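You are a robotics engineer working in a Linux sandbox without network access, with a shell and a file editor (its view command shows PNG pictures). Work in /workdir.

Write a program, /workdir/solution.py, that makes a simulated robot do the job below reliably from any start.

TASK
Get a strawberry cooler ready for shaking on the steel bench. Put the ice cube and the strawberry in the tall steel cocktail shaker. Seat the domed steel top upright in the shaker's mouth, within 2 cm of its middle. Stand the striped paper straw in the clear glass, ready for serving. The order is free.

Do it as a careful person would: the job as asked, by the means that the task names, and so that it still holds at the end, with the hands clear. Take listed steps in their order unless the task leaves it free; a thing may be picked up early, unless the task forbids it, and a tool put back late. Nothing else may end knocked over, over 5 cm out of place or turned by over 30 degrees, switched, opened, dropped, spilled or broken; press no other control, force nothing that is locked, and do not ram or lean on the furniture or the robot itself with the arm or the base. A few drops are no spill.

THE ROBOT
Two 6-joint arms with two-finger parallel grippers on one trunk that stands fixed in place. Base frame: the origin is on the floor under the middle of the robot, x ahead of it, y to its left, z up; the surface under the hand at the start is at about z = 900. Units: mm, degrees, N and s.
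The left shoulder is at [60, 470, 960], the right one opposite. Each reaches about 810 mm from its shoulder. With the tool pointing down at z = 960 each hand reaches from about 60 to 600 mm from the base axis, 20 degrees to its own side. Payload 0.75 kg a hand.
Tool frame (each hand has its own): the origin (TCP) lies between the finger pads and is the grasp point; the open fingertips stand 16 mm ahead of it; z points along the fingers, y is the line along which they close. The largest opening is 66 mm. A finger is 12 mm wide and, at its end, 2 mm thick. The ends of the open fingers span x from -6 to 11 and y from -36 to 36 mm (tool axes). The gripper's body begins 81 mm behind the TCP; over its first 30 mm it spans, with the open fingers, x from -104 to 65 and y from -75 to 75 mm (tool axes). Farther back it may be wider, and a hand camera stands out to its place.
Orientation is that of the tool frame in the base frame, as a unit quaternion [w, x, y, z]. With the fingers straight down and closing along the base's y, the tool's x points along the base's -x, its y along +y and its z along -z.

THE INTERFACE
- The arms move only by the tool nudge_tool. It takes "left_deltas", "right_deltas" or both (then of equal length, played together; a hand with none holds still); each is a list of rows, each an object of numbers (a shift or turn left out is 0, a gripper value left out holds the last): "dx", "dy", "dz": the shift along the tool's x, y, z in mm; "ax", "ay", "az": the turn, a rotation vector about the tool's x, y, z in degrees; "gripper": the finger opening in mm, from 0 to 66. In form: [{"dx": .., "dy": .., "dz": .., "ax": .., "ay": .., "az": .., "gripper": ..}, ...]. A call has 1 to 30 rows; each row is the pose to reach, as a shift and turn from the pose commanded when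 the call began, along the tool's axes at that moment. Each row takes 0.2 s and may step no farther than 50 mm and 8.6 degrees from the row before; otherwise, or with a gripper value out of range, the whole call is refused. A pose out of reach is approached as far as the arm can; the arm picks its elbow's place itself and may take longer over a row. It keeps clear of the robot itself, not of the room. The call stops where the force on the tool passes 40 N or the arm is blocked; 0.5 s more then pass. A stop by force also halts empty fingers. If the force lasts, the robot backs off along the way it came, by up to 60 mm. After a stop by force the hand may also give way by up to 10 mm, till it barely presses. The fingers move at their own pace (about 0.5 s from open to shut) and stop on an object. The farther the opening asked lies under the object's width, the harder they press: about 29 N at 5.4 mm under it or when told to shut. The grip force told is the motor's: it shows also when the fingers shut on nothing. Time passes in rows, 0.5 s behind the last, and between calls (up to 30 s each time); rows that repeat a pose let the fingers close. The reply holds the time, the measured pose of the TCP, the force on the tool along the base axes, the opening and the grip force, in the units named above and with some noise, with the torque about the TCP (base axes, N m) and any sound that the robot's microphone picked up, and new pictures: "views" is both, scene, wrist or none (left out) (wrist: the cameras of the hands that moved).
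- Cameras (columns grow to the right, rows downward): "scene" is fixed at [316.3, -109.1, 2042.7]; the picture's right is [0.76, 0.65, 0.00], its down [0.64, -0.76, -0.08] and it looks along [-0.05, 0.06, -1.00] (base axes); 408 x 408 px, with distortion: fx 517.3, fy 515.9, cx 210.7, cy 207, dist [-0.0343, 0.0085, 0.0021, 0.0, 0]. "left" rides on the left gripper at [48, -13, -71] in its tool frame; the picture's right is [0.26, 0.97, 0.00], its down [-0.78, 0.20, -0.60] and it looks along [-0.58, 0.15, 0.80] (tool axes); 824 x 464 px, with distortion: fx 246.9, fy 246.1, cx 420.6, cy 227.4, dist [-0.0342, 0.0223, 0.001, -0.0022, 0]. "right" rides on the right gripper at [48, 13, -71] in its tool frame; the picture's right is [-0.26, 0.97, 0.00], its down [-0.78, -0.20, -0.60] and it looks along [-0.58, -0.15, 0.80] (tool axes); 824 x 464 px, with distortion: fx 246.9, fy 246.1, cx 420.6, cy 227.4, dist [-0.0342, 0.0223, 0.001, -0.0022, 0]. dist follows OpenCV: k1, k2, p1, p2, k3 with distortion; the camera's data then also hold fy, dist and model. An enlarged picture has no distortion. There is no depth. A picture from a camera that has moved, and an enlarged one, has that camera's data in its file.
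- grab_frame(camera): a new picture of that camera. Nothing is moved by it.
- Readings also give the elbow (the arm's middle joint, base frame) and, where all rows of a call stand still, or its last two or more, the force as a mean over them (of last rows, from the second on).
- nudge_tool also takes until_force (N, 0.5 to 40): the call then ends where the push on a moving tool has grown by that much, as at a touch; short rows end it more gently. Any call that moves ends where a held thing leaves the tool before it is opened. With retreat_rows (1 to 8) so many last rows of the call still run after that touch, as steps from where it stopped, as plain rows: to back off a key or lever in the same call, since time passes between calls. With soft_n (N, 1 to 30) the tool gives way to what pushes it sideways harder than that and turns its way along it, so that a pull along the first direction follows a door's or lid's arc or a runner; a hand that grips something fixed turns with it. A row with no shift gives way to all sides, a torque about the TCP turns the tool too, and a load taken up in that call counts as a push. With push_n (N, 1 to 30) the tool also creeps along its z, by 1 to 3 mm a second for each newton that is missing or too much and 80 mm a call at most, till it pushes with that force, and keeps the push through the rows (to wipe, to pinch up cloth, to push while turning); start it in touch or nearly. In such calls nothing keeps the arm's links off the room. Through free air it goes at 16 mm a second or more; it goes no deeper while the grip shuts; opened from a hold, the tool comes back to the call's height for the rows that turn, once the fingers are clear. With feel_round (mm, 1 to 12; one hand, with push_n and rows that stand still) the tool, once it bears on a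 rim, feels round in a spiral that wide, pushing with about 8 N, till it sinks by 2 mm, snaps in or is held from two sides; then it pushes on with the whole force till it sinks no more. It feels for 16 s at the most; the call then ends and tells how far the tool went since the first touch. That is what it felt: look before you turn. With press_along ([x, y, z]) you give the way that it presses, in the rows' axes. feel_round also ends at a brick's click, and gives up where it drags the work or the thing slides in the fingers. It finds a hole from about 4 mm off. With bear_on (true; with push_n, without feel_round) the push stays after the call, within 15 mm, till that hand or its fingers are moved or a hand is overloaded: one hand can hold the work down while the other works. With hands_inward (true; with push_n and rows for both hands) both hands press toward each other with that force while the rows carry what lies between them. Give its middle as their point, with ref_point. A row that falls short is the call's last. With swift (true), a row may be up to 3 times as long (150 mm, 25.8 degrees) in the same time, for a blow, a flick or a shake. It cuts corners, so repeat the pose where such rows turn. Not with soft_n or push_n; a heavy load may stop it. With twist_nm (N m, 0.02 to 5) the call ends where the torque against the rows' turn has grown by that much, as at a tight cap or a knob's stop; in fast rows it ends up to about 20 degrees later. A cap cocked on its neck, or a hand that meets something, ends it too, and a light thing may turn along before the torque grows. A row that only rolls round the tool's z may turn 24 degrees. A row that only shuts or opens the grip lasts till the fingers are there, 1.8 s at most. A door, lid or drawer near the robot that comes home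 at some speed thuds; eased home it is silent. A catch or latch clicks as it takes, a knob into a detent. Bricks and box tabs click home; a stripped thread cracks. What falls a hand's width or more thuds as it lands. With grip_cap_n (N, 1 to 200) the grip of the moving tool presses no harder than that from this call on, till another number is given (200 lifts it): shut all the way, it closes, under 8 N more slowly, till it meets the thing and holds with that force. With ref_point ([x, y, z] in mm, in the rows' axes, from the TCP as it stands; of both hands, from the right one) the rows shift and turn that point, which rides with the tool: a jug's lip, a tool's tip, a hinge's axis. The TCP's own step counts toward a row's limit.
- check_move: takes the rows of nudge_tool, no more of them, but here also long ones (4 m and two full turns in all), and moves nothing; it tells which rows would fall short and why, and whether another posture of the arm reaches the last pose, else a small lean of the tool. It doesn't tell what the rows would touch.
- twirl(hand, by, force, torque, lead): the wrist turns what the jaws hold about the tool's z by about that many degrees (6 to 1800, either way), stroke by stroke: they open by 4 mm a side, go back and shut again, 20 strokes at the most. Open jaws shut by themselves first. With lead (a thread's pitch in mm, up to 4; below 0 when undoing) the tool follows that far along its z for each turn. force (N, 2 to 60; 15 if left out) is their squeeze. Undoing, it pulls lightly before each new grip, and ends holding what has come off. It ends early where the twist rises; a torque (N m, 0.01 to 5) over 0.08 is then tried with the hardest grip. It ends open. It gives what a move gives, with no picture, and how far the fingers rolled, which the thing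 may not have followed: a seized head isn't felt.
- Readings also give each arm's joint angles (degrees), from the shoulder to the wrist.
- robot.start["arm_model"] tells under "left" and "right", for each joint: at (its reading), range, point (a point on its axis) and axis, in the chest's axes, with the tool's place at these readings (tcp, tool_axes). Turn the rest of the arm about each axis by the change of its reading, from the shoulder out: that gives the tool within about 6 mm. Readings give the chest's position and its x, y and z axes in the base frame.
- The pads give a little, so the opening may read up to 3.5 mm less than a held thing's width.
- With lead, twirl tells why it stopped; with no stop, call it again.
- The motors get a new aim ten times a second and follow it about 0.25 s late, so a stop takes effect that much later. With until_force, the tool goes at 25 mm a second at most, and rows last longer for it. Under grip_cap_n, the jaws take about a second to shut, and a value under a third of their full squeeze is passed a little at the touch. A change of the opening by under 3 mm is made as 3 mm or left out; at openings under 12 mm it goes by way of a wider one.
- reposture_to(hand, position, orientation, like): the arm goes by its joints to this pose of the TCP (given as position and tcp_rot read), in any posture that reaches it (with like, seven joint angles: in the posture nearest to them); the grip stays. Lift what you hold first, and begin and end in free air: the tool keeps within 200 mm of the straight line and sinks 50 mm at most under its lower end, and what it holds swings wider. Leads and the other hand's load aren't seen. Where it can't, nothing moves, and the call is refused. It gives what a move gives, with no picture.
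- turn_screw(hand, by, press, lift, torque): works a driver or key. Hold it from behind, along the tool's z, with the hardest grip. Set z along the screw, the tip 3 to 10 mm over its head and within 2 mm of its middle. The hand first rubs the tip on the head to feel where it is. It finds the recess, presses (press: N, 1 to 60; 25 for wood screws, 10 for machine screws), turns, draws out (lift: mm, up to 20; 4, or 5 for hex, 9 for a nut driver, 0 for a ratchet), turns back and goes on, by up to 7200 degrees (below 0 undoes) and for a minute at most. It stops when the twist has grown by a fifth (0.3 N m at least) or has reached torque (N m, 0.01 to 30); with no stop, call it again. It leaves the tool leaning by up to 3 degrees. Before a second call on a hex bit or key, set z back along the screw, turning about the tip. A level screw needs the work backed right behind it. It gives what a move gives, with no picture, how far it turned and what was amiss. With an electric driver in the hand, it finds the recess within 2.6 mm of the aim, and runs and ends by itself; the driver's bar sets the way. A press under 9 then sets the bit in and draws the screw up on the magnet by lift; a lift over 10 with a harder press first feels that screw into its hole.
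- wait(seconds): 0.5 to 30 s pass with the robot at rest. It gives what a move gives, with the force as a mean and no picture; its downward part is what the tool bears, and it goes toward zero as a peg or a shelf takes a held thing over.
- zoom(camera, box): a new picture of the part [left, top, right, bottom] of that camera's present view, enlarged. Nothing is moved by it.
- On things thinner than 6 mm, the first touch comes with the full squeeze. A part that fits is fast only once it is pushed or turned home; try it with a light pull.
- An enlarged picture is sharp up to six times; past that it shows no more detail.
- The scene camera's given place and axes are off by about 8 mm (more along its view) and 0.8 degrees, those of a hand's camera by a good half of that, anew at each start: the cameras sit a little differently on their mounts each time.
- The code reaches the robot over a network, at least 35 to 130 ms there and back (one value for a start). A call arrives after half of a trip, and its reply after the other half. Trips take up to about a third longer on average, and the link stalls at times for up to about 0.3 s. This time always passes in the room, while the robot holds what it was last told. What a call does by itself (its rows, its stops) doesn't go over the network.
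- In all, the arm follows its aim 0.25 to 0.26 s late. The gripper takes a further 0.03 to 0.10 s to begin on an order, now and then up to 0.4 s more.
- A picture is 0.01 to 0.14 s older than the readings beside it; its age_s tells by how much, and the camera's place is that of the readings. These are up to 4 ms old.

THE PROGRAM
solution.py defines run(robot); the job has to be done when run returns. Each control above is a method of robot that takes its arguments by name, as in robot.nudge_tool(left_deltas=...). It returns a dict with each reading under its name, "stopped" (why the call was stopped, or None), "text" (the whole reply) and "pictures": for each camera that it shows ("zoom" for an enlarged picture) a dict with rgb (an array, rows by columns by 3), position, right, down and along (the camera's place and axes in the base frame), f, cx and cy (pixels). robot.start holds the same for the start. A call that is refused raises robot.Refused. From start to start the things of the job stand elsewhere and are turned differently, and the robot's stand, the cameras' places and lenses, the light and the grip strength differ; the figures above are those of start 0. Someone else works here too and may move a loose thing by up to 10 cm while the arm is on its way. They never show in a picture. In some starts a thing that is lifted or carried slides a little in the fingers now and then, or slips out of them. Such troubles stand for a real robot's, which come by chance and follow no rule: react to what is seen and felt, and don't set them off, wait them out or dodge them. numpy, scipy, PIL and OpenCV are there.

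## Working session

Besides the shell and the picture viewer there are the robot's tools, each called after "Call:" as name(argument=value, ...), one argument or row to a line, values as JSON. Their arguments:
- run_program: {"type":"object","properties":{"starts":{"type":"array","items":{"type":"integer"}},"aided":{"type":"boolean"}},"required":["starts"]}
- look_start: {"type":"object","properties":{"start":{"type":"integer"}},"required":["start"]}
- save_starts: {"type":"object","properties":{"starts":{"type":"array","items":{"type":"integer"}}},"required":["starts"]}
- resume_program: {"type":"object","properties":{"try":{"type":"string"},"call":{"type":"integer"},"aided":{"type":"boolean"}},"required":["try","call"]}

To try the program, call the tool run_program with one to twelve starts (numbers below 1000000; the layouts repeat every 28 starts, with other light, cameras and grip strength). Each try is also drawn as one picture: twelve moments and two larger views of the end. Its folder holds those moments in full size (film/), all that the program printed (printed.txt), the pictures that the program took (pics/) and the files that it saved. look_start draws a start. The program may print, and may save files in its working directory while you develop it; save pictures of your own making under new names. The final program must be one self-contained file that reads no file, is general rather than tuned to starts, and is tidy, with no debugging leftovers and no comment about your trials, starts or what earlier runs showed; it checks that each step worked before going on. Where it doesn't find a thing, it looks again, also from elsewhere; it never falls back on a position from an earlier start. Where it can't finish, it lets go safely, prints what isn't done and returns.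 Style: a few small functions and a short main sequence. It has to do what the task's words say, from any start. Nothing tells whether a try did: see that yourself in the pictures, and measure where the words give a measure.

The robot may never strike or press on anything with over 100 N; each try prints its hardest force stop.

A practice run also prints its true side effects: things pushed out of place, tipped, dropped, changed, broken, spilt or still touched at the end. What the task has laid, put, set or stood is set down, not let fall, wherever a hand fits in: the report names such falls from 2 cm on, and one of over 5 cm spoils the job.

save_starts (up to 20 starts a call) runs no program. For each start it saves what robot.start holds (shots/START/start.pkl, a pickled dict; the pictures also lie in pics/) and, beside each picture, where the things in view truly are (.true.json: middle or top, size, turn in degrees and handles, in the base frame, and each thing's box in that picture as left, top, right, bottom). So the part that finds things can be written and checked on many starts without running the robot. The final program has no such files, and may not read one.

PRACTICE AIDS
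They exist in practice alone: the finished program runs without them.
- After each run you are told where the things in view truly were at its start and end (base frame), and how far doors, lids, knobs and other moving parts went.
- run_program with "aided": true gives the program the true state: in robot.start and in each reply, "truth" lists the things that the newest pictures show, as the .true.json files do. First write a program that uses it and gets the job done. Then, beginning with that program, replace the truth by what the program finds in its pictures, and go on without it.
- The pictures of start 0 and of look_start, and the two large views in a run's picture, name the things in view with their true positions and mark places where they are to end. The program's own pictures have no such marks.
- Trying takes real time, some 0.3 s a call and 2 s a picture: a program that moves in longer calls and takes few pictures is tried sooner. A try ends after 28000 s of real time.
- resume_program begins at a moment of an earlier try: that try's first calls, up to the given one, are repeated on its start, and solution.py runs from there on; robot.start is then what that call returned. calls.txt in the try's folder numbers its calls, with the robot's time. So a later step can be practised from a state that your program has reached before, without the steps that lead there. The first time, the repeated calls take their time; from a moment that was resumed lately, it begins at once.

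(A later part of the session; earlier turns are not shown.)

```bash
cd /workdir; cat src/a_geometry.py src/e_bench.py; cat dev/trace.py
```

```text
"""Gets a strawberry cooler ready for shaking.

Both hands first look over the bench. That finds the things and calibrates the arms and cameras.
Then the ice and the strawberry go into the shaker, its top is seated and the straw is stood in
the glass. Poses are 4 x 4 matrices in the base frame; units are mm, degrees and N.
"""
from copy import copy
from functools import partial
from itertools import chain, product

import cv2
import numpy as np
from numpy.linalg import inv, norm
from scipy.optimize import least_squares
from scipy.spatial.distance import cdist
from scipy.spatial.transform import Rotation

BENCH = 900.0
WORK_AREA = (180, 420)
UP = np.array([0.0, 0.0, 1.0])
SIDES = {'left': 1, 'right': -1}

# Round things as (height, radius) along their axis, and the sharp circles that show on them.
PROFILES = {
    'straw': [(-100, 0), (-100, 4), (100, 4), (100, 0)],
    'strawberry': [(0, 0), (0, 9), (3, 13), (8, 15.1), (13, 14), (20, 11.4), (27, 7.4), (32, 2.5), (32, 0)],
    'shaker': [(0, 0), (0, 30), (142, 42), (142, 0)],
    'top': [(0, 0), (0, 39), (10, 40), (10, 42.5), (15, 42.5), (26, 39), (38, 33), (53, 21),
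            (60, 21), (60, 23), (88, 22), (93, 18), (93, 0)],
    'glass': [(0, 0), (0, 29), (98, 37.5), (98, 0)],
}
HEIGHTS = {'straw': 0, 'strawberry': 32, 'ice': 24, 'shaker': 142, 'top': 93, 'glass': 98}
RADII = {'straw': 4, 'strawberry': 16, 'ice': 16, 'shaker': 42, 'top': 43, 'glass': 38}
# The things as obstacles: the radius at the upper end, and how much it grows for each millimetre down.
CONES = {'straw': (4, 0), 'strawberry': (7, 0.4), 'ice': (16, 0), 'shaker': (42, -0.085), 'top': (23, 0.27), 'glass': (38, -0.085)}
WIDTHS = {'straw': (4, 10), 'strawberry': (20, 35), 'ice': (19, 35), 'top': (38, 50)}
CIRCLES = {
    'straw': [(band + edge, 4) for band in range(-84, 85, 24) for edge in (-4.8, 4.8)],
    'strawberry': [],
    'shaker': [(142, 41.5)],
    'top': [(10, 42.5), (15, 42.5), (60, 23)],
    'glass': [(98, 36.7)],
}
# How far the top sinks into the mouth, how far over its foot it is held, and the straw how far from its middle.
PLUG, CAP, STRAW_GRIP = 10, 76, 86
ICE_HALF, ICE_ROUNDING = 11.8, 4.5
SURE = {'straw': 0.55, 'strawberry': 0.6, 'ice': 0.62, 'shaker': 0.45, 'top': 0.38, 'glass': 0.42}
# How things rest on the bench, as a rule and after a fall: the height of their origin, their tilt and headings to try.
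RESTING = {'ice': (0, 0, range(0, 90, 15)), 'straw': (4, 90, range(-90, 90, 2))}
FALLEN = {'strawberry': (17, 108, range(0, 360, 30)), 'top': (45, 106, range(0, 360, 8))}
# How far a pose may differ from its guess: shifts along and turns about the base axes.
ON_BENCH = (20, 20, 0.5, 0.3, 0.3, 20)
IN_PLACE = (3, 3, 0.5, 0.3, 0.3, 10)
ANYHOW = (20, 20, 20, 5, 5, 20)
# How far the six joint readings, and the place and axes of a hand's camera, may be off.
ARM_SPREAD = (1, 1, 1, 2.5, 2.5, 2.5, 6, 6, 8, 0.45, 0.45, 0.45)
# Corners of one finger in the tool frame, with the jaws shut.
FINGER_HULL = np.array([(-1, 0, 16), (11, 0, 16), (-24, 24, -37), (18, 21, -25), (18, 45, -50),
                        (-28, 6, -53), (26, 6, -53), (-28, 6, -100), (-28, 45, -100), (26, 6, -75)])
# Points on one half of the hand, for keeping it clear of things.
FINGER = np.linspace([(-1, 2, 16), (11, 2, 16)], [(-27, 31, -53), (25, 31, -53)], 13).reshape(-1, 3)
BODY = np.array([*product((-22, 22), (38, 76), (-76, -101)), *product((-118, -75), (0, 27), (-97, -138)),
                 *product((65,), (0, 30), (-74, -96)), *product((-35, 35), (0, 35), (-150, -200, -235))])
# Places in the tool frame: between the fingertips, between the pads, and the camera.
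TIPS, PADS, CAMERA = np.array([(4.5, 0, 8), (3, 0, 3), (48, 0, -71)])
JOINT_RANGE = np.array([(-170, -100, 42, -170, 10, -172), (170, 68, 175, 170, 125, 172)])
JOINT_PLAY = np.array([0.35, 0, 0.85, 0.3, 0.45, 0.4])
# How far the edge of the bench lies before the straw's first place.
EDGE = 68
# The microwave, its controls, the oven and its handle as opposite corners, seen from the straw's first place.
APPLIANCES = np.array([[(205, 10, 0), (600, 540, 310)], [(165, 50, 30), (220, 180, 275)],
                       [(250, -610, 0), (600, -110, 300)], [(222, -510, 215), (280, -140, 265)]])
# Where the left hand looks from: place as seen from the straw, heading, lean and roll. The right mirrors it.
LOOKOUTS = ((0, 140, 70, 10, 0, 0), (-140, 120, 0, -60, 55, -40), (30, 290, 0, -100, 55, -40),
            (-110, 40, 0, 15, 35, 30), (-60, 180, 10, -40, 15, 0), (-30, 100, 0, -40, 55, 90),
            (40, 170, 10, 30, 45, 150), (20, 40, 10, -90, 45, -150))


class Trouble(Exception):
    """A step did not go as planned."""


# ---------------------------------------------------------------- geometry

def shift(offset):
    pose = np.tile(np.eye(4), np.shape(offset)[:-1] + (1, 1))
    pose[..., :3, 3] = offset
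    return pose


def turn(vector):
    pose = np.tile(np.eye(4), np.shape(vector)[:-1] + (1, 1))
    pose[..., :3, :3] = Rotation.from_rotvec(vector, degrees=True).as_matrix()
    return pose


def step_to_pose(step):
    return shift(step[:3]) @ turn(step[3:])


def pose_to_step(pose):
    return np.r_[pose[:3, 3], Rotation.from_matrix(pose[:3, :3]).as_rotvec(degrees=True)]


def place(pose):
    return pose[:3, 3]


def nudged(pose, step):
    """A pose shifted along the base axes and turned about them on the spot."""
    return shift(place(pose)) @ step_to_pose(step) @ shift(-place(pose)) @ pose


def apply(pose, points):
    return np.asarray(points) @ pose[:3, :3].T + place(pose)


def middle(name, pose):
    return apply(pose, UP * HEIGHTS[name] / 2)


def unit(vectors):
    return vectors / (norm(vectors, axis=-1, keepdims=True) + 1e-9)


def heading(vector):
    return np.degrees(np.arctan2(vector[1], vector[0]))


def angle_between(first, second):
    return np.degrees(np.arctan2(norm(np.cross(first, second)), first @ second))


def grid(*spans):
    """All combinations of the values from -half to half, for each (half, step)."""
    axes = [np.arange(-half, half + step / 2, step) for half, step in spans]
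    return np.stack(np.meshgrid(*axes, indexing='ij'), -1).reshape(-1, len(spans))


def tool_at(point, towards, lean, roll=0.0):
    """The tool at a point, its fingers leaning from straight down towards a heading."""
    return shift(point) @ turn(UP * towards) @ turn([0, 180 - lean, 0]) @ turn(UP * roll)


def shoulder(side):
    return np.array([60.0, 470.0 * SIDES[side], 960.0])


def links(side, joints):
    """Poses of the elbow and the tool at these six joint angles."""
    spin = -SIDES[side] * UP
    base, upper, fore, roll, pitch, twist = turn(np.array([spin, (0, 1, 0), (0, 1, 0), spin, (0, 1, 0), spin])
                                                 * np.asarray(joints)[:, None])
    elbow = shift(shoulder(side)) @ base @ upper @ shift([60, 0, 300]) @ fore
    return elbow, elbow @ shift(UP * 300) @ roll @ pitch @ twist @ shift(UP * 199.8)


def joints_for(side, tool):
    """The joint angles that give a tool pose, or None where it is out of reach."""
    wrist = apply(tool, UP * -199.8) - shoulder(side)
    out, span, upper = norm(wrist[:2]), norm(wrist), np.hypot(60, 300)
    if not 50 < span < upper + 310:
        return None
    rise = np.arctan2(out, wrist[2]) - np.arccos(min((upper ** 2 + span ** 2 - 300 ** 2) / (2 * upper * span), 1))
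    fore = np.degrees(np.arctan2(out - upper * np.sin(rise), wrist[2] - upper * np.cos(rise)))
    rise = np.degrees(rise - np.arctan2(60, 300))
    hand = (turn(UP * heading(wrist)) @ turn([0, fore, 0])).T @ tool
    spin = -SIDES[side]
    return np.array([spin * heading(wrist), rise, fore - rise, spin * heading(hand[:, 2]),
                     np.degrees(np.arccos(np.clip(hand[2, 2], -1, 1))), spin * heading(hand[2] * [-1, 1, 0, 0])])


# ---------------------------------------------------------------- the bench

def dislike(gaps):
    """A cost that grows steeply as gaps close."""
    return 100 * np.exp(-np.maximum(gaps, -30) / 6).sum()


def clearances(points, posts):
    """How near some points come to each post."""
    over = points[:, 2:] - posts[:, 2]
    beside = cdist(points[:, :2], posts[:, :2]) - posts[:, 3] + posts[:, 4] * over.clip(-95, 0)
    return np.maximum(beside, over).min(0)


def cheapest(options, what):
    cost, choice = min(options, key=lambda option: option[0], default=(np.inf, None))
    if cost > 600:
        raise Trouble(f'there is no clear way {what}')
    return choice


def frame_under(straw):
    return shift([*place(straw)[:2], BENCH]) @ turn(UP * heading(straw[:, 2]))


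class Bench:
    """Where the things are, and the moves and looks that depend on it."""

    def __init__(self, robot):
        self.robot, self.arms = robot, [Arm(robot, 'right'), Arm(robot, 'left')]
        self.things, self.lost, self.dropped, self.closed = {}, set(HEIGHTS), set(), False
        self.frame = shift([300, 0, BENCH])

    @property
    def centre(self):
        return apply(self.frame, [85, -120, 0])

    @property
    def mouth(self):
        return np.r_[apply(self.things['shaker'], UP * HEIGHTS['shaker'])[:2], BENCH + HEIGHTS['shaker']]

    @property
    def standing(self):
        """The things on the bench, and the top on the shaker once that is closed."""
        if self.closed and 'shaker' in self.things:
            return {**self.things, 'top': shift(self.mouth - UP * PLUG)}
        return self.things

    @property
    def ceiling(self):
        """The height at which the tool passes over everything on the bench."""
        return BENCH + (290 if self.closed else 220)

    def other(self, arm):
        return self.arms[1 - self.arms.index(arm)]

    def overhang(self, point):
        """How far a point lies beyond the edge of the bench."""
        return -EDGE - apply(inv(self.frame), point)[0]

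    def posts(self, skip):
        """The things as upright cones: the middle of the upper end, the radius there and its growth."""
        return np.array([(*middle(name, pose @ shift(UP * along)) + UP * HEIGHTS[name] / 2, *CONES[name])
                         for name, pose in self.standing.items() if name != skip
                         for along in (range(-100, 101, 20) if name == 'straw' else [0])]).reshape(-1, 5)

    def risk(self, arm, opening=None, skip=None):
        """A cost of joint angles that grows as the arm nears things, appliances, the other hand or its limits.

        With an opening it is for planning ahead: the hand is taken as empty and the other one as parked.
        """
        body = hand_points(opening or arm.opening)
        upper = body[:, 2] < -20
        if arm.load and not opening:
            body = np.r_[body, apply(arm.held, surface(arm.load))]
            upper = np.r_[upper, np.ones(len(body) - len(upper), bool)]
        posts, from_base = self.posts(skip), inv(self.frame)
        neighbour = apply(self.other(arm).rest if opening else self.other(arm).tool, hand_points(66))

        def cost(joints):
            if joints is None:
                return np.inf
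            points = apply(links(arm.side, joints)[1], body)
            room = ((APPLIANCES - apply(from_base, points)[:, None, None]) * [[1], [-1]]).max((2, 3))
            return dislike(np.r_[clearances(points, posts), room.min(0), points[upper, 2].min() - BENCH,
                                 cdist(points, neighbour).min() - 40,
                                 1.5 * (joints - JOINT_RANGE[0]), 1.5 * (JOINT_RANGE[1] - joints)])
        return cost

    def travel(self, arm, tool):
        """Moves by the lowest clear route, and over everything while a thing's place is unknown."""
        risk, options = self.risk(arm), []
        for height in np.arange(self.ceiling if self.lost else 920, 1340, 40):
            path = route(arm.side, arm.tool, tool, height)
            risks, unavoidable = sorted(map(risk, path)), risk(joints_for(arm.side, arm.tool))
            options.append((np.mean(risks[-4:]) + sum(risks) / 20 - unavoidable + height / 100, path))
        arm.follow(cheapest(options, f'for the {arm.side} arm'))

    def park(self, arm):
        if not arm.load and norm(place(arm.tool) - place(arm.rest)) > 40:
            self.travel(arm, arm.rest)

    def look_round(self):
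        """Pictures of the bench from well above it, by each free hand in turn and with the hand turned in many ways."""
        for arm, (x, y, z, towards, lean, roll) in product([arm for arm in self.arms if not arm.load], LOOKOUTS):
            self.park(self.other(arm))
            sign = SIDES[arm.side]
            tool = drawn_in(arm.side, tool_at(apply(self.frame, [x, sign * y - 70, z + self.ceiling - BENCH]), sign * towards, lean, sign * roll),
                            lambda tool: apply(inv(self.frame) @ tool, hand_points(66))[:, 0].max() < 125)
            if self.risk(arm)(joints_for(arm.side, tool)) < 200:
                self.travel(arm, tool)
                yield arm.look()

    def find(self, name, shots):
        taken = [(place(pose), RADII[other]) for other, pose in self.things.items() if 'straw' != other != name]
        ways = (RESTING, FALLEN) if name in self.dropped & set(FALLEN) else (RESTING,)
        sighting = best(find(name, shots, self.centre, WORK_AREA, taken=taken, rests=rests) for rests in ways)
        if name == 'straw':
            sighting.pose = count_stripes([shot.without(self.standing) for shot in shots], sighting.pose)
        return sighting

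    def find_frame(self):
        """The straw lies across the edge of the bench, so it tells where the bench is."""
        for shot in chain([Shot(self.robot.start['pictures']['scene'])], self.look_round()):
            straw = find('straw', [shot], [400, 0], (210, 180), ANYHOW)
            if straw.margin > 0:
                return frame_under(straw.pose)
        raise Trouble('the straw was not found')

    def survey(self):
        """Finds the things, and with them the errors of the arms and their cameras."""
        self.frame = self.find_frame()
        shots = list(self.look_round())
        errors = rough_errors(shots, self.centre)
        self.correct(shots, errors)
        for name in HEIGHTS:
            sighting = find(name, shots, place(self.frame), (60, 60)) if name == 'straw' else self.find(name, shots)
            self.record(name, sighting, -0.15)
        self.correct(shots, fine_errors(shots, self.things, errors))
        for name, pose in list(self.things.items()):
            self.record(name, Sighting(name, shots, pose, ON_BENCH), -0.05)
        if 'straw' in self.things and norm(place(self.things['straw']) - place(self.frame)) < 35:
            self.frame = frame_under(self.things['straw'])
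        for shot in shots[-4:]:
            self.review(shot)

    def correct(self, shots, errors):
        for arm in self.arms:
            arm.errors = errors_by_side(errors)[arm.side]
        for shot in shots:
            shot.correct(errors_by_side(errors)[shot.side])

    def record(self, name, sighting, margin=0.0):
        if sighting.margin > margin and sighting.visible > 1.6:
            self.things[name] = sighting.pose
            self.lost.discard(name)
        else:
            self.lose(name)

    def lose(self, name):
        self.things.pop(name, None)
        self.lost.add(name)

    def locate(self, *names):
        """Looks all over the bench for the things that are lost, and for the named ones if they are missing."""
        self.lost |= set(names) - set(self.things)
        shots = []
        for shot in self.look_round() if self.lost else ():
            shots = shots[-2:] + [shot]
            for name in sorted(self.lost) if len(shots) > 1 else ():
                self.record(name, self.find(name, shots))
            if not self.lost:
                break
        self.lost.clear()
        for name in set(names) - set(self.things):
            raise Trouble(f'the {name} was not found')

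    def confirm(self, name, shots):
        """A sighting of a thing where it was; if the pictures show that it has gone, it is lost."""
        sighting = Sighting(name, shots, self.things[name], IN_PLACE, (2.5, 1.5, 1))
        if sighting.visible < 0.45 or sighting.score > 0.6 * SURE[name]:
            return sighting
        return self.lose(name)

    def review(self, shot):
        """Checks all things against a picture, the nearest first, as they may hide each other."""
        for name, pose in sorted(self.standing.items(), key=lambda item: norm(place(shot.view @ item[1]))):
            if name in self.things:
                self.confirm(name, [shot])
            shot = shot.without({name: pose})

    def close_in(self, arm, name, stops, wary):
        """Takes a hand from stop to stop towards a thing, as long as the pictures show it in its place."""
        planned = place(self.things[name])
        for number, stop in enumerate(stops):
            arm.move(shift(place(self.things[name]) - planned) @ stop, 1.3 + len(stops[number + 1:]) ** 2)
            shot = arm.look()
            sighting = self.confirm(name, [shot])
            if wary and number < 2:
                self.review(shot)
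            if self.lost:
                return False
            if sighting.margin > 0:
                self.things[name] = shift((place(sighting.pose) - place(self.things[name])) / 2) @ self.things[name]
        return True

    def approach(self, name, plan, *needed):
        """Brings a hand to a thing by a plan, anew if anything has been moved meanwhile; gives the arm."""
        for attempt in range(5):
            self.locate(name, *needed)
            arm, stops, opening = plan(self, name)
            self.park(self.other(arm))
            self.travel(arm, stops[0])
            if opening:
                arm.grip(opening)
            if self.close_in(arm, name, stops, attempt < 2):
                return arm
        raise Trouble(f'the {name} did not stay in sight')

    def viewpoints(self, arm, point, radius, aside):
        """The costs of tool poses from which the camera has a free view of a place, from about one side."""
        risk, posts = self.risk(arm), self.posts('straw')
        posts = posts[norm(posts[:, :2] - point[:2], axis=1) > 30]
        for more, lean, far in product(range(-40, 41, 5), (35, 45, 55, 65), radius * np.arange(2.8, 5, 0.3)):
            tool = tool_at(point, heading(point - shoulder(arm.side)) + aside + more, lean) @ shift([0.27 * far, 0, -far] - CAMERA)
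            blocked = dislike(clearances(np.linspace(apply(tool, CAMERA), point, 20), posts) / 3) / 2
            yield 3 * risk(joints_for(arm.side, tool)) + blocked + (more / 5) ** 2 + (lean / 10 - 5.5) ** 2 + far / 50, tool

    def observe(self, arm, point, radius, attempt):
        """Enlarged pictures of a place from three sides, which differ from one attempt to the next."""
        shots = []
        for aside in np.array([-30, 0, 30]) + (0, -12, 12)[attempt % 3]:
            self.travel(arm, cheapest(self.viewpoints(arm, point, radius, aside), 'to look'))
            nearer = {name: pose for name, pose in self.standing.items()
                      if name != 'straw' and (place(pose) - point)[:2] @ unit((place(arm.tool) - point)[:2]) > 30}
            shots.append(arm.look(point, radius).without(nearer))
        return shots

    def look_inside(self, arm):
        """The brightness all over the floor of the shaker, seen from straight above and between the fingers."""
        risk, views = self.risk(arm), []
        outward = unit((self.mouth - shoulder(arm.side)) * [1, 1, 0])
        for aside, lean, roll in product(range(-30, 31, 10), range(-15, 70, 10), range(-180, 180, 20)):
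            hand = tool_at(self.mouth, heading(outward) + aside, lean, roll) @ shift(-CAMERA)
            ahead, across = hand[2, :2] / -hand[2, 2]
            if hand[2, :3] @ [0.58, -0.15 * SIDES[arm.side], -0.8] > 0.82 and not 0.4 < ahead < 5 * abs(across):
                for short, rise in product((10, 25, 40), (110, 140, 170)):
                    tool = shift(UP * rise - short * outward) @ hand
                    views.append((risk(joints_for(arm.side, tool)) + (abs(roll) + abs(aside) + 10 * short) / 50, tool))
        self.travel(arm, cheapest(views, 'to look into the shaker'))
        floor = self.mouth - UP * (HEIGHTS['shaker'] - 15)
        shot = arm.look(floor, 70)
        disc = grid((26, 1), (26, 1), (0, 1))
        return sample(shot.light, shot.project(shot.view, floor + disc[norm(disc, axis=1) < 26])[None])


# ================================================================ development wrapper
import pickle, traceback, time, sys
np.set_printoptions(suppress=True, linewidth=200, precision=1)
_N={'ice cube':'ice','cocktail shaker':'shaker','hulled strawberry':'strawberry','shaker top':'top','paper straw':'straw','water glass':'glass'}
TRUE={}; TXT=[]; SHOTS=[]; ST={'n':0,'t':0}; CALLS=[]
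def say(*a): TXT.append('[%d %.0fs] '%(ST['n'],ST['t'])+' '.join('%.2f'%x if isinstance(x,(float,np.floating)) else str(x) for x in a))
class Rec:
    def __init__(s,r): s.r=r; s.start=r.start; s.Refused=r.Refused; s.see(r.start)
    def see(s,r):
        ST['t']=r.get('time',ST['t'])
        for t in r.get('truth',[]):
            n=_N.get(t['name'])
            if n and 'centre' in t:
                if n in TRUE and norm(np.subtract(TRUE[n]['centre'],t['centre']))>2.5 and n not in[a.load for a in ST['b'].arms]: say('  truth moved',n,TRUE[n]['centre'],t['centre'],t['tilt'])
                TRUE[n]=t
        for l in r.get('text','').split('\n'):
            if 'heard' in l: say('  ',l)
        if r.get('stopped'): say('STOP',r['stopped'])
    def __getattr__(s,k):
        def f(**kw):
            ST['n']+=1; r=getattr(s.r,k)(**kw); s.see(r); CALLS.append((k,kw,{a:b for a,b in r.items() if a!='pictures'})); return r
        return f
def wrap(o,name,after):
    f=o[name] if isinstance(o,dict) else getattr(o,name)
    def g(*a,**k):
        r=f(*a,**k); after(r,*a,**k); return r
    o.__setitem__(name,g) if isinstance(o,dict) else setattr(o,name,g)
def err(n,pose): return apply(ST.get('gauge',np.eye(4)),middle(n,pose))-TRUE[n]['centre'] if n in TRUE else middle(n,pose)
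def tl(t): return '%s h%.0f l%.0f'%(place(t).round(),heading(t[:,2]),angle_between(t[:3,2],-UP))
def _shot(r,s,pic,side=None,joints=None,opening=None):
    s.id=len(SHOTS); SHOTS.append(dict(pic=dict(pic,rgb=cv2.imencode('.jpg',pic['rgb'],[cv2.IMWRITE_JPEG_QUALITY,97,cv2.IMWRITE_JPEG_SAMPLING_FACTOR,cv2.IMWRITE_JPEG_SAMPLING_FACTOR_444])[1]),side=side,joints=joints,opening=opening,truth=dict(TRUE),call=ST['n'],things=dict(ST['b'].things),arms=[(a.side,a.tool,a.load,a.held,a.opening) for a in ST['b'].arms]))
wrap(Shot,'__init__',_shot)
wrap(Bench,'__init__',lambda r,b,robot:ST.update(b=b))
wrap(Bench,'find',lambda r,b,n,shots:say('find',n,[s.id for s in shots][-3:],'score',r.score,'vis',r.visible,'err',err(n,r.pose),'tilt',round(tilt_of(r.pose)),TRUE.get(n,{}).get('tilt')))
_confirm=Bench.confirm
def _cf(b,n,shots):
    r=Sighting(n,shots,b.things[n],IN_PLACE,(2.5,1.5,1)); x=_confirm(b,n,shots)
    if not x or sys._getframe(1).f_code.co_name!='review': say('confirm' if x else 'LOST',n,[s.id for s in shots],'score',r.score,'vis',r.visible,'err',err(n,r.pose))
    return x
Bench.confirm=_cf
wrap(Arm,'press',lambda r,a,t:say('press',tl(t),'off',place(a.tool)-place(t),CALLS[-1][2][a.side+'_ft_force'],rel()))
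wrap(globals(),'shows',lambda r,n,c:say('shows',n,len(SHOTS)-1,r,*np.diff(np.percentile(c,[15,60,90]))))
def _slid(r,a,*x,**k):
    if a.load in TRUE and 'gripper' not in x[0][0] and any(_N.get(t['name'])==a.load for t in CALLS[-1][2].get('truth',[])):
        e=err(a.load,a.tool@a.held)
        if norm(e-ST.get('slid'+a.load,0))>(9 if a.load=='straw' else 5): say('  SLID',a.load,-e,'in tool',-e@a.tool[:3,:3],'tilt',TRUE[a.load]['tilt'],'grip',a.opening,a.squeeze); ST['slid'+a.load]=e
wrap(Arm,'nudge',_slid)
def rel(): return 'true %s tilts %s %s'%(np.subtract(TRUE['top']['centre'],TRUE['shaker']['centre']),'y%.0f '%((TRUE['top']['yaw']-TRUE['shaker']['yaw'])%(360/14))+str(TRUE['top']['tilt']),TRUE['shaker']['tilt']) if 'top' in TRUE and 'shaker' in TRUE else ''
def _gauge(r,b):
    ns=[n for n in b.things if n in TRUE]; G=lambda x:shift([x[0],x[1],0])@turn(UP*x[2])
    if len(ns)>2: ST['gauge']=G(least_squares(lambda x:np.ravel([apply(G(x),middle(n,b.things[n]))-TRUE[n]['centre'] for n in ns]),np.zeros(3),loss='cauchy',f_scale=3).x)
wrap(Bench,'survey',_gauge)
wrap(Bench,'survey',lambda r,b:say('survey',*[a.errors for a in b.arms],*['%s %s'%(n,err(n,p)[:2]) for n,p in b.things.items()]))
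wrap(Arm,'grip',lambda r,a,o,*x,**k:say('grip',a.side,o,'->',a.opening,a.squeeze))
wrap(Arm,'move',lambda r,a,t,*x,**k:say('move',a.side,tl(t),'off',place(a.tool)-place(t),CALLS[-1][2][a.side+'_ft_force']))
wrap(Bench,'travel',lambda r,b,a,t:b.things and say('travel',a.side,tl(t),'off',place(a.tool)-place(t),'cost',ST['cost']))
_cheapest=cheapest
def cheapest(options,what):
    o=list(options); ST['cost']=float(min([x[0] for x in o],default=-1))
    if 'arm' not in what or ST['cost']>100: say('plan',what,ST['cost'])
    return _cheapest(o,what)
wrap(globals(),'pinpoint',lambda r,n,shots,*a:say('pinpoint',n,[s.id for s in shots],'score',r.score,place(r.pose),'tilt',np.degrees(r.pose[:2,2]),'err',err(n,r.pose),TRUE.get(n,{}).get('tilt')))
def _ss(r,shots,p):
    if r is None: return say('sight_straw LOST',[x.id for x in shots])
    s=Sighting('straw',shots,r,(5,)*6,(1,)); say('sight_straw',[x.id for x in shots],'score',s.score,'vis',s.visible,place(r),'tilt',angle_between(r[:3,2],UP),'err',err('straw',r),TRUE.get('straw',{}).get('tilt'),'from guess',pose_to_step(inv(p[len(p)//2])@r))
wrap(globals(),'sight_straw',_ss)
wrap(Trouble,'__init__',lambda r,s,m:say('TROUBLE',m))
_run=run
def run(robot):
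    t=time.time()
    try: _run(Rec(robot))
    except Exception: say(traceback.format_exc()); print(traceback.format_exc()[-600:])
    say('end; real',time.time()-t,'cpu',time.process_time(),'MB',__import__('resource').getrusage(0).ru_maxrss//1024)
    open('trace.txt','w').write('\n'.join(TXT)+'\n')
    pickle.dump(dict(start={k:v for k,v in robot.start.items() if k!='pictures'},shots=SHOTS,errors={a.side:a.errors for a in ST['b'].arms},frame=ST['b'].frame,calls=CALLS),open('log.pkl','wb'))
```

```bash
cd /workdir; cat src/b_vision.py src/c_calib.py; cat dev/ed.py dev/ev.sh dev/rep.sh dev/tr.sh dev/build.py
```

```text
# ---------------------------------------------------------------- outlines

def surface(name):
    """Points round a thing, in its own frame."""
    heights = range(-100, 101, 25) if name == 'straw' else (0, HEIGHTS[name])
    return np.array([(RADII[name] * np.cos(angle), RADII[name] * np.sin(angle), height)
                     for angle in np.arange(8) * np.pi / 4 for height in heights])


def round_lines(name, eye):
    """The silhouette and the sharp circles of a round thing, as rows of points."""
    z, r = np.transpose(PROFILES[name])
    dz, dr = np.diff(z), np.diff(r)
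    graze = np.arccos(np.clip((r[1:] * dz + dr * (eye[2] - z[1:])) / (norm(eye[:2]) * dz + 1e-9), -1, 1))
    knots = np.column_stack([z.repeat(2)[1:-1], r.repeat(2)[1:-1], graze.repeat(2)])
    pieces = [(a, b) for a, b in zip(knots, knots[1:]) if np.sin((a[2] + b[2]) / 2) > 1e-6]
    pieces = np.array(pieces + [((*circle, 0), (*circle, np.pi)) for circle in CIRCLES[name]])
    pieces = np.concatenate([pieces, pieces * [1, 1, -1]])
    z, r, angle = np.linspace(pieces[:, 0], pieces[:, 1], 25).T
    angle += np.radians(heading(eye))
    return np.stack([r * np.cos(angle), r * np.sin(angle), z], -1)


def cube_lines(eye):
    """The silhouette of the ice cube, whose edges are rounded."""
    core, lines = ICE_HALF - ICE_ROUNDING, []
    for axis, first, second in product(range(3), (-1, 1), (-1, 1)):
        along, a, b = np.roll(np.eye(3), axis, 0) * [[1], [first], [second]]
        view = eye - UP * ICE_HALF - (core + ICE_ROUNDING / 2) * (a + b)
        if (view @ a) * (view @ b) < 0:
            centre = core * (a + b) + ICE_ROUNDING * unit(a * abs(view @ b) + b * abs(view @ a))
            lines.append(np.linspace(centre - core * along, centre + core * along, 25))
    return np.array(lines) + UP * ICE_HALF


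def outline(shot, name, seen, count):
    """Evenly spread visible edge points of a thing at a pose in the camera's frame, with their normals."""
    eye = place(inv(seen))
    lines = cube_lines(eye) if name == 'ice' else round_lines(name, eye)
    points, steps = lines[:, :-1].reshape(-1, 3), np.diff(lines, axis=1).reshape(-1, 3)
    points = points + steps / 2
    rays = unit(eye - points)
    lengths = norm(np.cross(steps, rays), axis=1)
    if name in PROFILES:
        probes = points + np.geomspace(1.5, 100, 9)[:, None, None] * rays
        radii = np.interp(probes[..., 2], *np.transpose(PROFILES[name]))
        lengths *= (norm(probes[..., :2], axis=-1) > radii - 0.3).all(0)
    chosen = np.searchsorted(lengths.cumsum(), (np.arange(count) + 0.5) / count * lengths.sum())
    points, steps = points[chosen], steps[chosen]
    along = unit(shot.project(seen, points + steps / 2) - shot.project(seen, points))
    return points, along[:, ::-1] * [1, -1]


# ---------------------------------------------------------------- pictures

class Shot:
    """A picture without its distortion, its edges and colours, and the camera that took it."""

    def __init__(self, picture, side=None, joints=None, opening=None):
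        self.side, self.joints, self.opening = side, joints, opening
        camera = shift(picture['position'])
        camera[:3, :3] = Rotation.from_matrix(np.transpose([picture[k] for k in ('right', 'down', 'along')])).as_matrix()
        self.view = inv(camera)
        self.mount = inv(links(side, joints)[1]) @ camera if side else None
        self.lens = np.array([[picture['f'], 0, picture['cx']],
                              [0, picture.get('fy', picture['f']), picture['cy']], [0, 0, 1]])
        rgb = np.dstack([picture['rgb'], np.ones(picture['rgb'].shape[:2])]).astype(np.float32)
        rgb = cv2.undistort(rgb, self.lens, np.array(picture.get('dist', np.zeros(5)), float))
        self.frame = cv2.erode(np.uint8(rgb[..., 3] > 0.99), np.ones((7, 7)))
        self.clear = self.frame.copy()
        colour = cv2.GaussianBlur(np.log(rgb[..., :3] + 40), (0, 0), 0.9)
        self.light = colour.mean(2)
        self.tints = {'strawberry': np.clip(colour @ np.float32([5, -8, 3]) - 1.5, 0, 2),
                      'ice': colour @ np.float32([-22, 7, 15])}
        gx, gy = cv2.Sobel(colour, -1, 1, 0) / 8, cv2.Sobel(colour, -1, 0, 1) / 8
        self.edges = np.dstack([(gx * gx - gy * gy).mean(2), (2 * gx * gy).mean(2), (gx * gx + gy * gy).mean(2)])
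        self.grain = max(4 * np.percentile(self.edges[..., 2][self.frame > 0], 25), 0.004 ** 2)
        self.blurred = {}

    def view_with(self, errors):
        """From base to camera frame, given the offsets of the arm's joints and the camera's mounting error."""
        return inv(links(self.side, self.joints + errors[:6])[1] @ self.mount @ step_to_pose(errors[6:]))

    def correct(self, errors):
        self.view, self.clear = self.view_with(errors), self.frame.copy()
        for sign in (-1, 1):
            self.hide(inv(self.mount @ step_to_pose(errors[6:])), (FINGER_HULL + [0, self.opening / 2, 0]) * [1, sign, 1])
        return self

    def project(self, seen, points):
        """Pixels of points for one pose, or for many poses, in the camera's frame."""
        rays = np.tensordot(self.lens @ seen[..., :3, :], np.c_[points, np.ones(len(points))].T, 1)
        return np.moveaxis(rays[..., :2, :] / np.maximum(rays[..., 2:, :], 1), -2, -1)

    def hide(self, seen, points):
        """Marks what lies behind a convex body as not seen."""
        before_lens = np.maximum(apply(seen, points), [-np.inf, -np.inf, 10])
        hull = cv2.convexHull(np.int32(self.project(np.eye(4), before_lens).clip(-20000, 20000)))
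        cv2.fillConvexPoly(self.clear, hull, 0)
        cv2.polylines(self.clear, [hull], True, 0, 7)

    def without(self, things):
        """A copy in which some things, given by name and pose, hide what lies behind them."""
        shot = copy(self)
        shot.clear = self.clear.copy()
        for name, pose in things.items():
            shot.hide(self.view @ pose, surface(name))
        return shot

    def directions(self, pixels, blur):
        """Edge directions near pixels as doubled angles, with strong and faint edges counting nearly alike."""
        if blur not in self.blurred:
            field = self.edges[..., :2] / (self.edges[..., 2:] + np.float32(2 * self.grain))
            self.blurred[blur] = cv2.GaussianBlur(field, (0, 0), blur)[::blur, ::blur] * np.hypot(1, blur / 2).item()
        return sample(self.blurred[blur], pixels / blur)


def sample(image, pixels, how=cv2.INTER_LINEAR):
    return cv2.remap(image, np.float32(pixels[..., 0]), np.float32(pixels[..., 1]), how)


def doubled(normals):
    return np.c_[normals[:, 0] ** 2 - normals[:, 1] ** 2, 2 * normals.prod(1)]


def stripes(shot, seen, doubt=0.0):
    """For many poses of the straw, how well each dark stripe shows, and one more beyond each end; 0 where hidden."""
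    facing = RADII['straw'] * unit(inv(seen)[:, :3, 3] * [1, 1, 0])
    pixels = shot.project(seen @ shift(facing), np.outer(np.arange(-120, 121, 12), UP))
    light, clear = sample(shot.light, pixels), sample(shot.clear, pixels)
    contrast = np.minimum(light[:, :-1:2], light[:, 2::2]) - light[:, 1::2]
    return ((contrast / 0.4).clip(-1, 1) - doubt) * clear[:, :-1:2] * clear[:, 2::2]


def likeness(shot, name, poses, step):
    """How much the picture looks like the thing at each of many poses, a step apart."""
    seen = shot.view @ poses
    typical = seen[len(seen) // 2]
    if typical[2, 3] < 30:
        return np.zeros(len(seen))
    if name == 'straw':
        bands = stripes(shot, seen)
        return bands[:, 1:-1].mean(1) - bands[:, [0, -1]].clip(0).mean(1) / 2
    points, normals = outline(shot, name, typical, int(120 / step))
    pixels = shot.project(seen, points)
    blur = int(np.clip(0.5 * step * shot.lens[0, 0] / typical[2, 3], 1, 5))
    votes = np.einsum('nkc,kc->nk', shot.directions(pixels, blur), np.float32(doubled(normals)))
    if name in shot.tints:
        outward = 0.2 * (pixels - pixels.mean(1, keepdims=True))
        contrast = sample(shot.tints[name], pixels - outward) - sample(shot.tints[name], pixels + outward)
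        votes = 0.25 * votes + 0.75 * contrast.clip(-1, 1)
    return (votes * sample(shot.clear, pixels)).mean(1)


class Match:
    """The edges of a picture that lie within some millimetres of a thing's outline."""

    def __init__(self, shot, name, seen, reach):
        self.scale = np.clip(shot.lens[0, 0] / max(seen[2, 3], 1), 1, 5)
        points, normals = outline(shot, name, seen, int(80 * self.scale))
        pixels = shot.project(seen, points)
        reach = max(reach * self.scale, 1)
        offsets = np.arange(-np.ceil(reach) - 1, np.ceil(reach) + 2)
        edges = sample(shot.edges, pixels[:, None] + offsets[:, None] * normals[:, None], cv2.INTER_CUBIC)
        power = np.einsum('kmc,kc->km', edges[..., :2], doubled(normals)).clip(1e-9)
        before, here, after = power[:, :-2], power[:, 1:-1], power[:, 2:]
        peaks = offsets[1:-1] + (after - before) / (4 * here - 2 * before - 2 * after + 1e-12)
        good = (here >= np.maximum(before, after)) & (here > shot.grain) & (here > 0.7 * edges[:, 1:-1, 2])
        merit = good * (np.abs(peaks) <= reach) * here ** 0.2 / (1 + (peaks / reach) ** 2)
        visible = sample(shot.clear, pixels[None])[0] > 0
        found = visible & merit.any(1)
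        self.shot, self.name, self.points, self.normals = shot, name, points[found], normals[found]
        self.pixels = (pixels + np.take_along_axis(peaks, merit.argmax(1)[:, None], 1) * normals)[found]
        self.visible, self.found = visible.mean(), found.mean()

    def misfit(self, seen):
        gaps = ((self.shot.project(seen, self.points) - self.pixels) * self.normals).sum(1)
        return gaps / self.scale ** 0.5


def solve(matches, poses, spread, start):
    """The parameters whose poses fit the matches best, with outliers counting little."""
    def misfit(x):
        seen = poses(x)
        gaps = np.concatenate([match.misfit(seen[match.shot, match.name]) for match in matches])
        return np.r_[gaps / (1 + gaps ** 2) ** 0.35, x / spread]
    return least_squares(misfit, start, x_scale=spread, method='lm', ftol=1e-3, xtol=1e-3).x


def refine(poses, spread, start, reaches):
    """Fits parameters to edges; poses(parameters) maps (shot, name) to a pose in that camera's frame."""
    def matches(x, reach):
        return [Match(shot, name, seen, reach) for (shot, name), seen in poses(x).items()]
    for reach in reaches:
        start = solve(matches(start, reach), poses, np.array(spread), start)
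    return start, matches(start, 0.8)


class Sighting:
    """A thing's pose fitted to pictures, and how well they bear it out, from 0 to 1."""

    def __init__(self, name, shots, guess, spread, reaches=(4, 2.5, 1.5, 1)):
        step, matches = refine(lambda x: {(shot, name): shot.view @ nudged(guess, x) for shot in shots},
                               spread, np.zeros(6), reaches)
        self.pose = nudged(guess, step)
        self.visible = sum(match.visible for match in matches)
        evidence = sum(match.found + likeness(match.shot, name, self.pose[None], 2.5)[0] for match in matches)
        self.score = evidence / 2 / max(self.visible, 0.01)
        self.margin = self.score * min(self.visible / 0.7, 1) - SURE[name]


def best(sightings):
    return max(sightings, key=lambda sighting: sighting.margin)


def likeliest(name, shots, poses, step):
    votes = sum(likeness(shot, name, poses, step) for shot in shots)
    return votes.max(), poses[votes.argmax()].copy()


def find(name, shots, centre, half, spread=ON_BENCH, taken=(), rests=RESTING):
    """The best sighting of a thing on the bench within half (x, y) of a centre, off the places taken."""
    height, tilt, headings = rests.get(name, (0, 0, [0]))
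    cell = shift(grid((30, 2.5), (30, 2.5), (0, 1)))
    spots = grid((half[0] - 30, 60), (half[1] - 30, 60), (0, 1)) + [*centre[:2], BENCH + height]
    peaks = [likeliest(name, shots, cell @ (shift(spot) @ turn(UP * towards) @ turn([0, tilt, 0])), 2.5)
             for spot, towards in product(spots, headings)]
    peaks = sorted((peak for peak in peaks if all(norm(place(peak[1]) - spot) > RADII[name] + radius - 12
                                                  for spot, radius in taken)), key=lambda peak: -peak[0])
    return best(Sighting(name, shots, pose, spread) for votes, pose in peaks[:6] if votes >= peaks[0][0] - 0.15 * len(shots))


def count_stripes(shots, straw):
    """The pose of a straw that may have been sighted whole stripes off, as part of it is hidden."""
    poses = straw @ shift(np.outer([0, -24, 24, -48, 48, -72, 72], UP))
    votes = sum(stripes(shot, shot.view @ poses, 0.5)[:, 1:-1].clip(-0.5).sum(1) for shot in shots)
    return poses[votes.argmax()]


def pinpoint(name, shots, guess, half, rise, tilt=0):
    """A close sighting of a steel thing near a guess; searching first keeps it off the reflections."""
    def tilted(pose, most, step):
        turns = grid((most, step), (most, step), (0, 1))
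        return pose @ shift(UP * 25) @ turn(turns[norm(turns, axis=1) <= 1.1 * most]) @ shift(UP * -25)

    def shifted(pose, half, rise, step):
        return likeliest(name, shots, shift(grid((half, step), (half, step), (rise, step))) @ pose, step)

    def narrowed(pose):
        for step in (1.5, 1, 0.6):
            pose = likeliest(name, shots, tilted(pose, min(tilt, 3 * step), step / 2), step)[1]
            pose = shifted(pose, 3 * step, min(rise, 3 * step), step)[1]
        return Sighting(name, shots, pose, (5, 5, 5, tilt + 0.2, tilt + 0.2, 1), (1.2, 0.8, 0.6))

    peaks = sorted((shifted(pose, half, rise, 2) for pose in tilted(guess, tilt, 4)), key=lambda peak: -peak[0])
    return max((narrowed(pose) for _, pose in peaks[:6]), key=lambda sighting: sighting.score)


# ---------------------------------------------------------------- calibration

def errors_by_side(x):
    return dict(zip(SIDES, x[:24].reshape(2, 12)))


def views_with(shots, x):
    return {shot: shot.view_with(errors_by_side(x)[shot.side]) for shot in shots}


def rough_errors(shots, centre):
    """The errors of both arms that make the sightings in single pictures point at the same places."""
    marks = ('strawberry', 'ice', 'shaker', 'top', 'glass')
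    spots = {}
    for shot, name in product(shots, marks):
        sighting = find(name, [shot], centre, WORK_AREA, ANYHOW)
        if sighting.margin > 0.1:
            spots[shot, name] = middle(name, sighting.pose)
    if len(spots) < len(shots):
        raise Trouble('too little was seen of the things on the bench')
    guesses = {name: np.median([spot for (_, other), spot in spots.items() if other == name], 0) for _, name in spots}
    spread = np.array(ARM_SPREAD * 2 + (40, 40) * len(guesses))

    def misfit(x):
        views = views_with(shots, x)
        places = {name: middle(name, shift([*(guesses[name][:2] + step), BENCH]))
                  for name, step in zip(guesses, x[24:].reshape(-1, 2))}
        gaps = 200 * np.array([unit(apply(views[shot], places[name])) - unit(apply(shot.view, spot))
                               for (shot, name), spot in spots.items()])
        return np.r_[(gaps.T / (1 + (gaps ** 2).sum(1) / 4) ** 0.35).ravel(), x / spread]
    return least_squares(misfit, 0 * spread, x_scale=spread, method='lm').x[:24]


def fine_errors(shots, things, rough):
    """The errors of both arms that make the things' outlines fit all pictures at once."""
    def poses(x):
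        moved = {name: nudged(things[name], np.insert(step, 2, np.zeros(3)))
                 for name, step in zip(things, x[24:].reshape(-1, 3))}
        return {(shot, name): view @ moved[name] for shot, view in views_with(shots, x).items() for name in things}
    spread = ARM_SPREAD * 2 + (20, 20, 3) * len(things)
    return refine(poses, spread, np.r_[rough, np.zeros(3 * len(things))], (4, 2.5, 1.5, 1.2))[0]
def sub(p,*pairs):
    s=open(p).read()
    for a,b in pairs:
        assert s.count(a)==1,(p,a,s.count(a))
        s=s.replace(a,b)
    open(p,'w').write(s)
def between(p,a,b,new):
    s=open(p).read(); i=s.index(a); j=s.index(b,i) if b else len(s); open(p,'w').write(s[:i]+new+s[j:])
A,B,C,D,E,F=['/workdir/src/'+n+'.py' for n in ('a_geometry','b_vision','c_calib','d_arm','e_bench','f_steps')]
# notable events of runs
for d in /workdir/runs/$1*; do echo "== $(basename $d)"; grep -E "${2:-LOST|TROUBLE|SLID|truth moved|STOP}" $d/trace.txt | grep -v "${3:-zzz}" | sed -E 's/ +/ /g; s/\.0([],])/\1/g; s/\[ /[/g' | cut -c1-120 | head -${4:-14}; done
sh dev/ev.sh $1 "LOST|TROUBLE|SLID|truth moved|STOP|end;" "moved \(ice\|strawberry\).*\] [1-9]" ${2:-9}; python3 dev/press.py $1 | sed -E 's/ tilt\([^)]*\)//' | awk -F'|' '{print $1 "|" $2 "|" $4 "|" $NF, NF-1}'
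awk -v a=$2 -v b=$3 '{n=substr($1,2)+0} n>=a&&n<=b' /workdir/runs/$1/trace.txt | cut -c1-${4:-135}
import glob,sys
src=''.join(open(f).read() for f in sorted(glob.glob('/workdir/src/*.py')))
open('/workdir/dev/core.py','w').write(src)
if len(sys.argv)>1: open('/workdir/solution.py','w').write(src+''.join(open('/workdir/dev/'+f).read() for f in sys.argv[1:] if f!='final'))
```

```bash
cd /workdir; cat dev/press2.py; cd dev; python3 press2.py 044 2>&1 | tail -30; grep -h -E "move|press" ../runs/044_start1006/trace.txt | sed -n '/press/,$p' | head -40 | cut -c1-130
```

```text
import re,glob,sys,numpy as np
np.set_printoptions(precision=1,suppress=True,linewidth=200)
R=[]
for pat in sys.argv[1:]:
  for d in sorted(glob.glob('/workdir/runs/%s*/trace.txt'%pat)):
    cur=[];y=np.nan
    for l in list(open(d))+['] move']:
        v=[[float(x) for x in re.findall(r'-?\d[\d.]*',g)] for g in re.findall(r'\[([^]]*)\]',l)]
        if '] press' in l:
            h=np.radians(float(re.search(r' h(-?\d+)',l)[1])); o=v[2]; cur.append([o[0]*np.cos(h)+o[1]*np.sin(h),o[1]*np.cos(h)-o[0]*np.sin(h),o[2]])
            m=re.search(r'tilts y(\d+)',l)
            if m and len(cur)==1: y=int(m[1])
        elif ('] move' in l or '] grip' in l) and cur:
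            if len(cur)>3: R.append((d.split('/')[-2],'grip' in l,y,np.array(cur)))
            cur=[];y=np.nan
e=np.array([np.hypot(*r[3][:2,:2].mean(0)) for r in R]); ok=np.array([r[1] for r in R]); y=np.array([r[2] for r in R])
print(len(R),ok.mean())
for a,b in((0,.4),(.4,.7),(.7,1),(1,1.4),(1.4,9)): m=(e>=a)&(e<b); print('lateral',a,b,ok[m].sum(),m.sum())
for a in range(0,26,4): m=(y>=a)&(y<a+4); print('yaw',a,ok[m].sum(),m.sum())
o=np.array([r[3][:2] for r in R]); print('mean',o.mean(0).ravel(),'sd',o.std(0).ravel())
print('fail depths',np.sort([3*(len(r[3])-1)-r[3][-1,2] for r in R if not r[1]]))
print('ok depths',np.sort([3*(len(r[3])-1)-r[3][-1,2] for r in R if r[1]]))
16 0.4375
lateral 0 0.4 1 1
lateral 0.4 0.7 4 6
lateral 0.7 1 1 6
lateral 1 1.4 1 3
lateral 1.4 9 0 0
yaw 0 0 0
yaw 4 0 0
yaw 8 0 0
yaw 12 0 0
yaw 16 0 0
yaw 20 0 0
yaw 24 0 0
mean [-0.   0.1  0.9  0.1  0.   2.4] sd [0.4 0.8 1.2 0.6 1.  1.2]
fail depths [0.3 0.6 1.  1.1 1.2 1.6 1.9 2.  2.4]
ok depths [ 7.4  8.8  8.9  9.  10.  10.3 11.6]
[171 359s] press [ 537. -107. 1122.] h40 l46 off [-1.1  0.9  0.7] [-6.9, -3.6, -1.8] 
[172 360s] press [ 537. -107. 1119.] h40 l46 off [-0.2  1.4  2.1] [6.7, 5.8, 10.0] 
[173 362s] press [ 537. -107. 1116.] h40 l46 off [-0.1  1.1  5.1] [17.1, 15.1, 5.3] 
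[174 363s] press [ 537. -107. 1113.] h40 l46 off [-1.2  0.2  7.9] [20.1, 15.9, 9.8] 
[175 365s] move right [ 537. -107. 1138.] h40 l46 off [-1.4 -0.4 -0.1] [-20.1, -15.1, -14.0]
[179 371s] move right [ 537. -108. 1138.] h30 l46 off [0.  0.4 0. ] [21.6, 19.5, 11.4]
[192 389s] move right [ 535. -107. 1139.] h28 l50 off [-0.4  0.7 -0.1] [-16.9, -14.0, -11.8]
[204 408s] move right [ 537. -109. 1131.] h29 l48 off [ 0.6  0.5 -1.8] [-13.1, -9.6, -7.2]
[210 418s] move right [ 537. -109. 1126.] h29 l48 off [ 0.2 -0.5  0.5] [2.0, 3.4, 6.0]
[211 420s] press [ 537. -109. 1122.] h29 l48 off [0.3 0.7 0.4] [3.0, 2.1, 7.1] 
[212 422s] press [ 537. -109. 1119.] h29 l48 off [-0.5  0.5  2. ] [20.0, 17.7, 7.4] 
[213 423s] press [ 537. -109. 1116.] h29 l48 off [-0.3  0.2  4.9] [19.9, 17.4, 8.8] 
[214 424s] press [ 537. -109. 1113.] h29 l48 off [-1.4 -0.1  7. ] [18.1, 15.2, 8.5] 
[215 426s] move right [ 537. -109. 1138.] h29 l48 off [ 0.4  0.7 -1.7] [-16.3, -15.2, -12.2]
[221 436s] move right [ 536. -109. 1138.] h49 l48 off [-0.6 -0.5  2.4] [23.6, 15.1, 9.6]
[232 450s] move right [ 535. -109. 1133.] h49 l49 off [0.1 1.2 0.3] [23.8, 15.0, 9.6]
[234 453s] move right [ 535. -109. 1128.] h49 l49 off [-0.2 -0.6  1. ] [22.8, 16.5, 8.8]
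[235 455s] press [ 535. -109. 1124.] h49 l49 off [ 0.6 -0.7 -2.3] [5.2, 2.2, 8.1] 
[236 457s] press [ 535. -109. 1121.] h49 l49 off [-0.2 -1.4 -0.3] [23.2, 13.7, 8.2] 
[237 459s] press [ 535. -109. 1118.] h49 l49 off [0.2 0.3 1.3] [2.4, 1.2, 8.3] 
[238 460s] press [ 535. -109. 1115.] h49 l49 off [ 0.2 -0.5 -1.3] [5.1, 2.4, 9.1] 
[239 462s] press [ 535. -109. 1112.] h49 l49 off [1.6 1.  0.9] [12.4, 7.0, 15.6] 
[240 463s] press [ 535. -109. 1109.] h49 l49 off [-2.6 -0.8  4.3] [19.8, 15.0, 8.2] 
[241 465s] press [ 535. -109. 1106.] h49 l49 off [-0.5 -0.8  6.4] [-8.5, -5.3, 2.6] 
[244 470s] move right [ 499. -149. 1158.] h49 l50 off [-0.6 -0.1  1.3] [15.9, 11.8, 7.3]
[257 491s] move left [ 236.    6. 1023.] h-6 l33 off [-0.2  0.9 -0.3] [0.6, -5.0, 7.9]
[259 493s] move left [276.   1. 961.] h-6 l33 off [ 2.7 -0.6  1.1] [-0.3, -4.9, 7.5]
[261 495s] move left [297.  -1. 927.] h-6 l33 off [ 1.  -0.5  2.1] [0.7, -5.3, 6.4]
[263 496s] move left [305.  -2. 914.] h-6 l33 off [-0.7  0.5  0.8] [0.7, -4.6, 7.0]
[269 504s] move left [305.  -1. 926.] h-6 l33 off [-1.1  4.9 -5. ] [-0.5, 0.1, -8.6]
[271 508s] move left [305.  -1. 954.] h-6 l33 off [-1.2  1.5 -5. ] [0.7, 3.2, -9.5]
[288 542s] move left [ 427.   88. 1204.] h-20 l73 off [-0.5  0.6  0.8] [6.3, -17.3, 5.7]
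[289 546s] move left [ 427.   88. 1119.] h-20 l73 off [0.3 1.  1.2] [0.8, -2.9, 5.8]
[290 547s] move left [ 427.   88. 1099.] h-20 l73 off [-0.1  0.7  2.3] [1.0, -3.3, 6.2]
[292 550s] move left [ 427.   89. 1158.] h-20 l73 off [-1.4 -1.8 -5.9] [1.5, 1.2, -9.2]
```

```bash
cd /workdir; cat > dev/sag.py <<'E'
import re,glob,sys,numpy as np
out=[]
for d in sorted(glob.glob('/workdir/runs/0*/trace.txt')):
    if int(d.split('/')[-2][:3])<int(sys.argv[1]): continue
    L=list(open(d)); n=0
    for i,l in enumerate(L):
        v=[[float(x) for x in re.findall(r'-?\d[\d.]*',g)] for g in re.findall(r'\[([^]]*)\]',l)] if '] press' in l or '] move' in l else None
        if '] press' in l: n+=1; last=v[2][2]
        elif '] move' in l and n>3: out.append('%s:%d d%.1f s%.1f'%(d.split('/')[-2].replace('_start','_'),v[0][0],3*(n-1)-last,v[2][2])); n=0
        elif '] grip' in l or '] move' in l: n=0
print(len(out)); print('; '.join(out))
E
python3 dev/sag.py 30
```

```text
29
034_11:11 d-9.9 s-0.0; 034_11:18 d-4.0 s-4.5; 035_3:11 d-1.0 s-0.7; 035_3:18 d-3.2 s-3.3; 035_3:25 d-1.4 s-4.6; 036_26:11 d-0.3 s-2.1; 036_26:18 d-2.7 s-1.7; 037_22:251 d-1.7 s-4.0; 037_22:280 d-1.6 s-1.4; 037_8:254 d-2.0 s-2.4; 039_8:41 d7.3 s-4.0; 040_47:133 d0.5 s-1.0; 040_47:151 d1.8 s-0.6; 040_47:180 d1.9 s-1.9; 040_52:153 d0.0 s-1.2; 040_53:147 d2.9 s-2.5; 040_6:147 d-0.2 s-3.3; 041_51:139 d3.2 s-1.8; 044_1001:144 d1.9 s-1.0; 044_1002:154 d0.3 s0.1; 044_1002:175 d1.2 s-0.3; 044_1002:196 d1.6 s-3.1; 044_1002:220 d0.6 s-2.6; 044_1003:150 d2.4 s-9.0; 044_1005:154 d1.0 s-3.2; 044_1006:175 d1.1 s-0.1; 044_1006:215 d2.0 s-1.7; 045_1003:29 d1.4 s0.2; 045_1003:51 d-0.1 s0.8
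```

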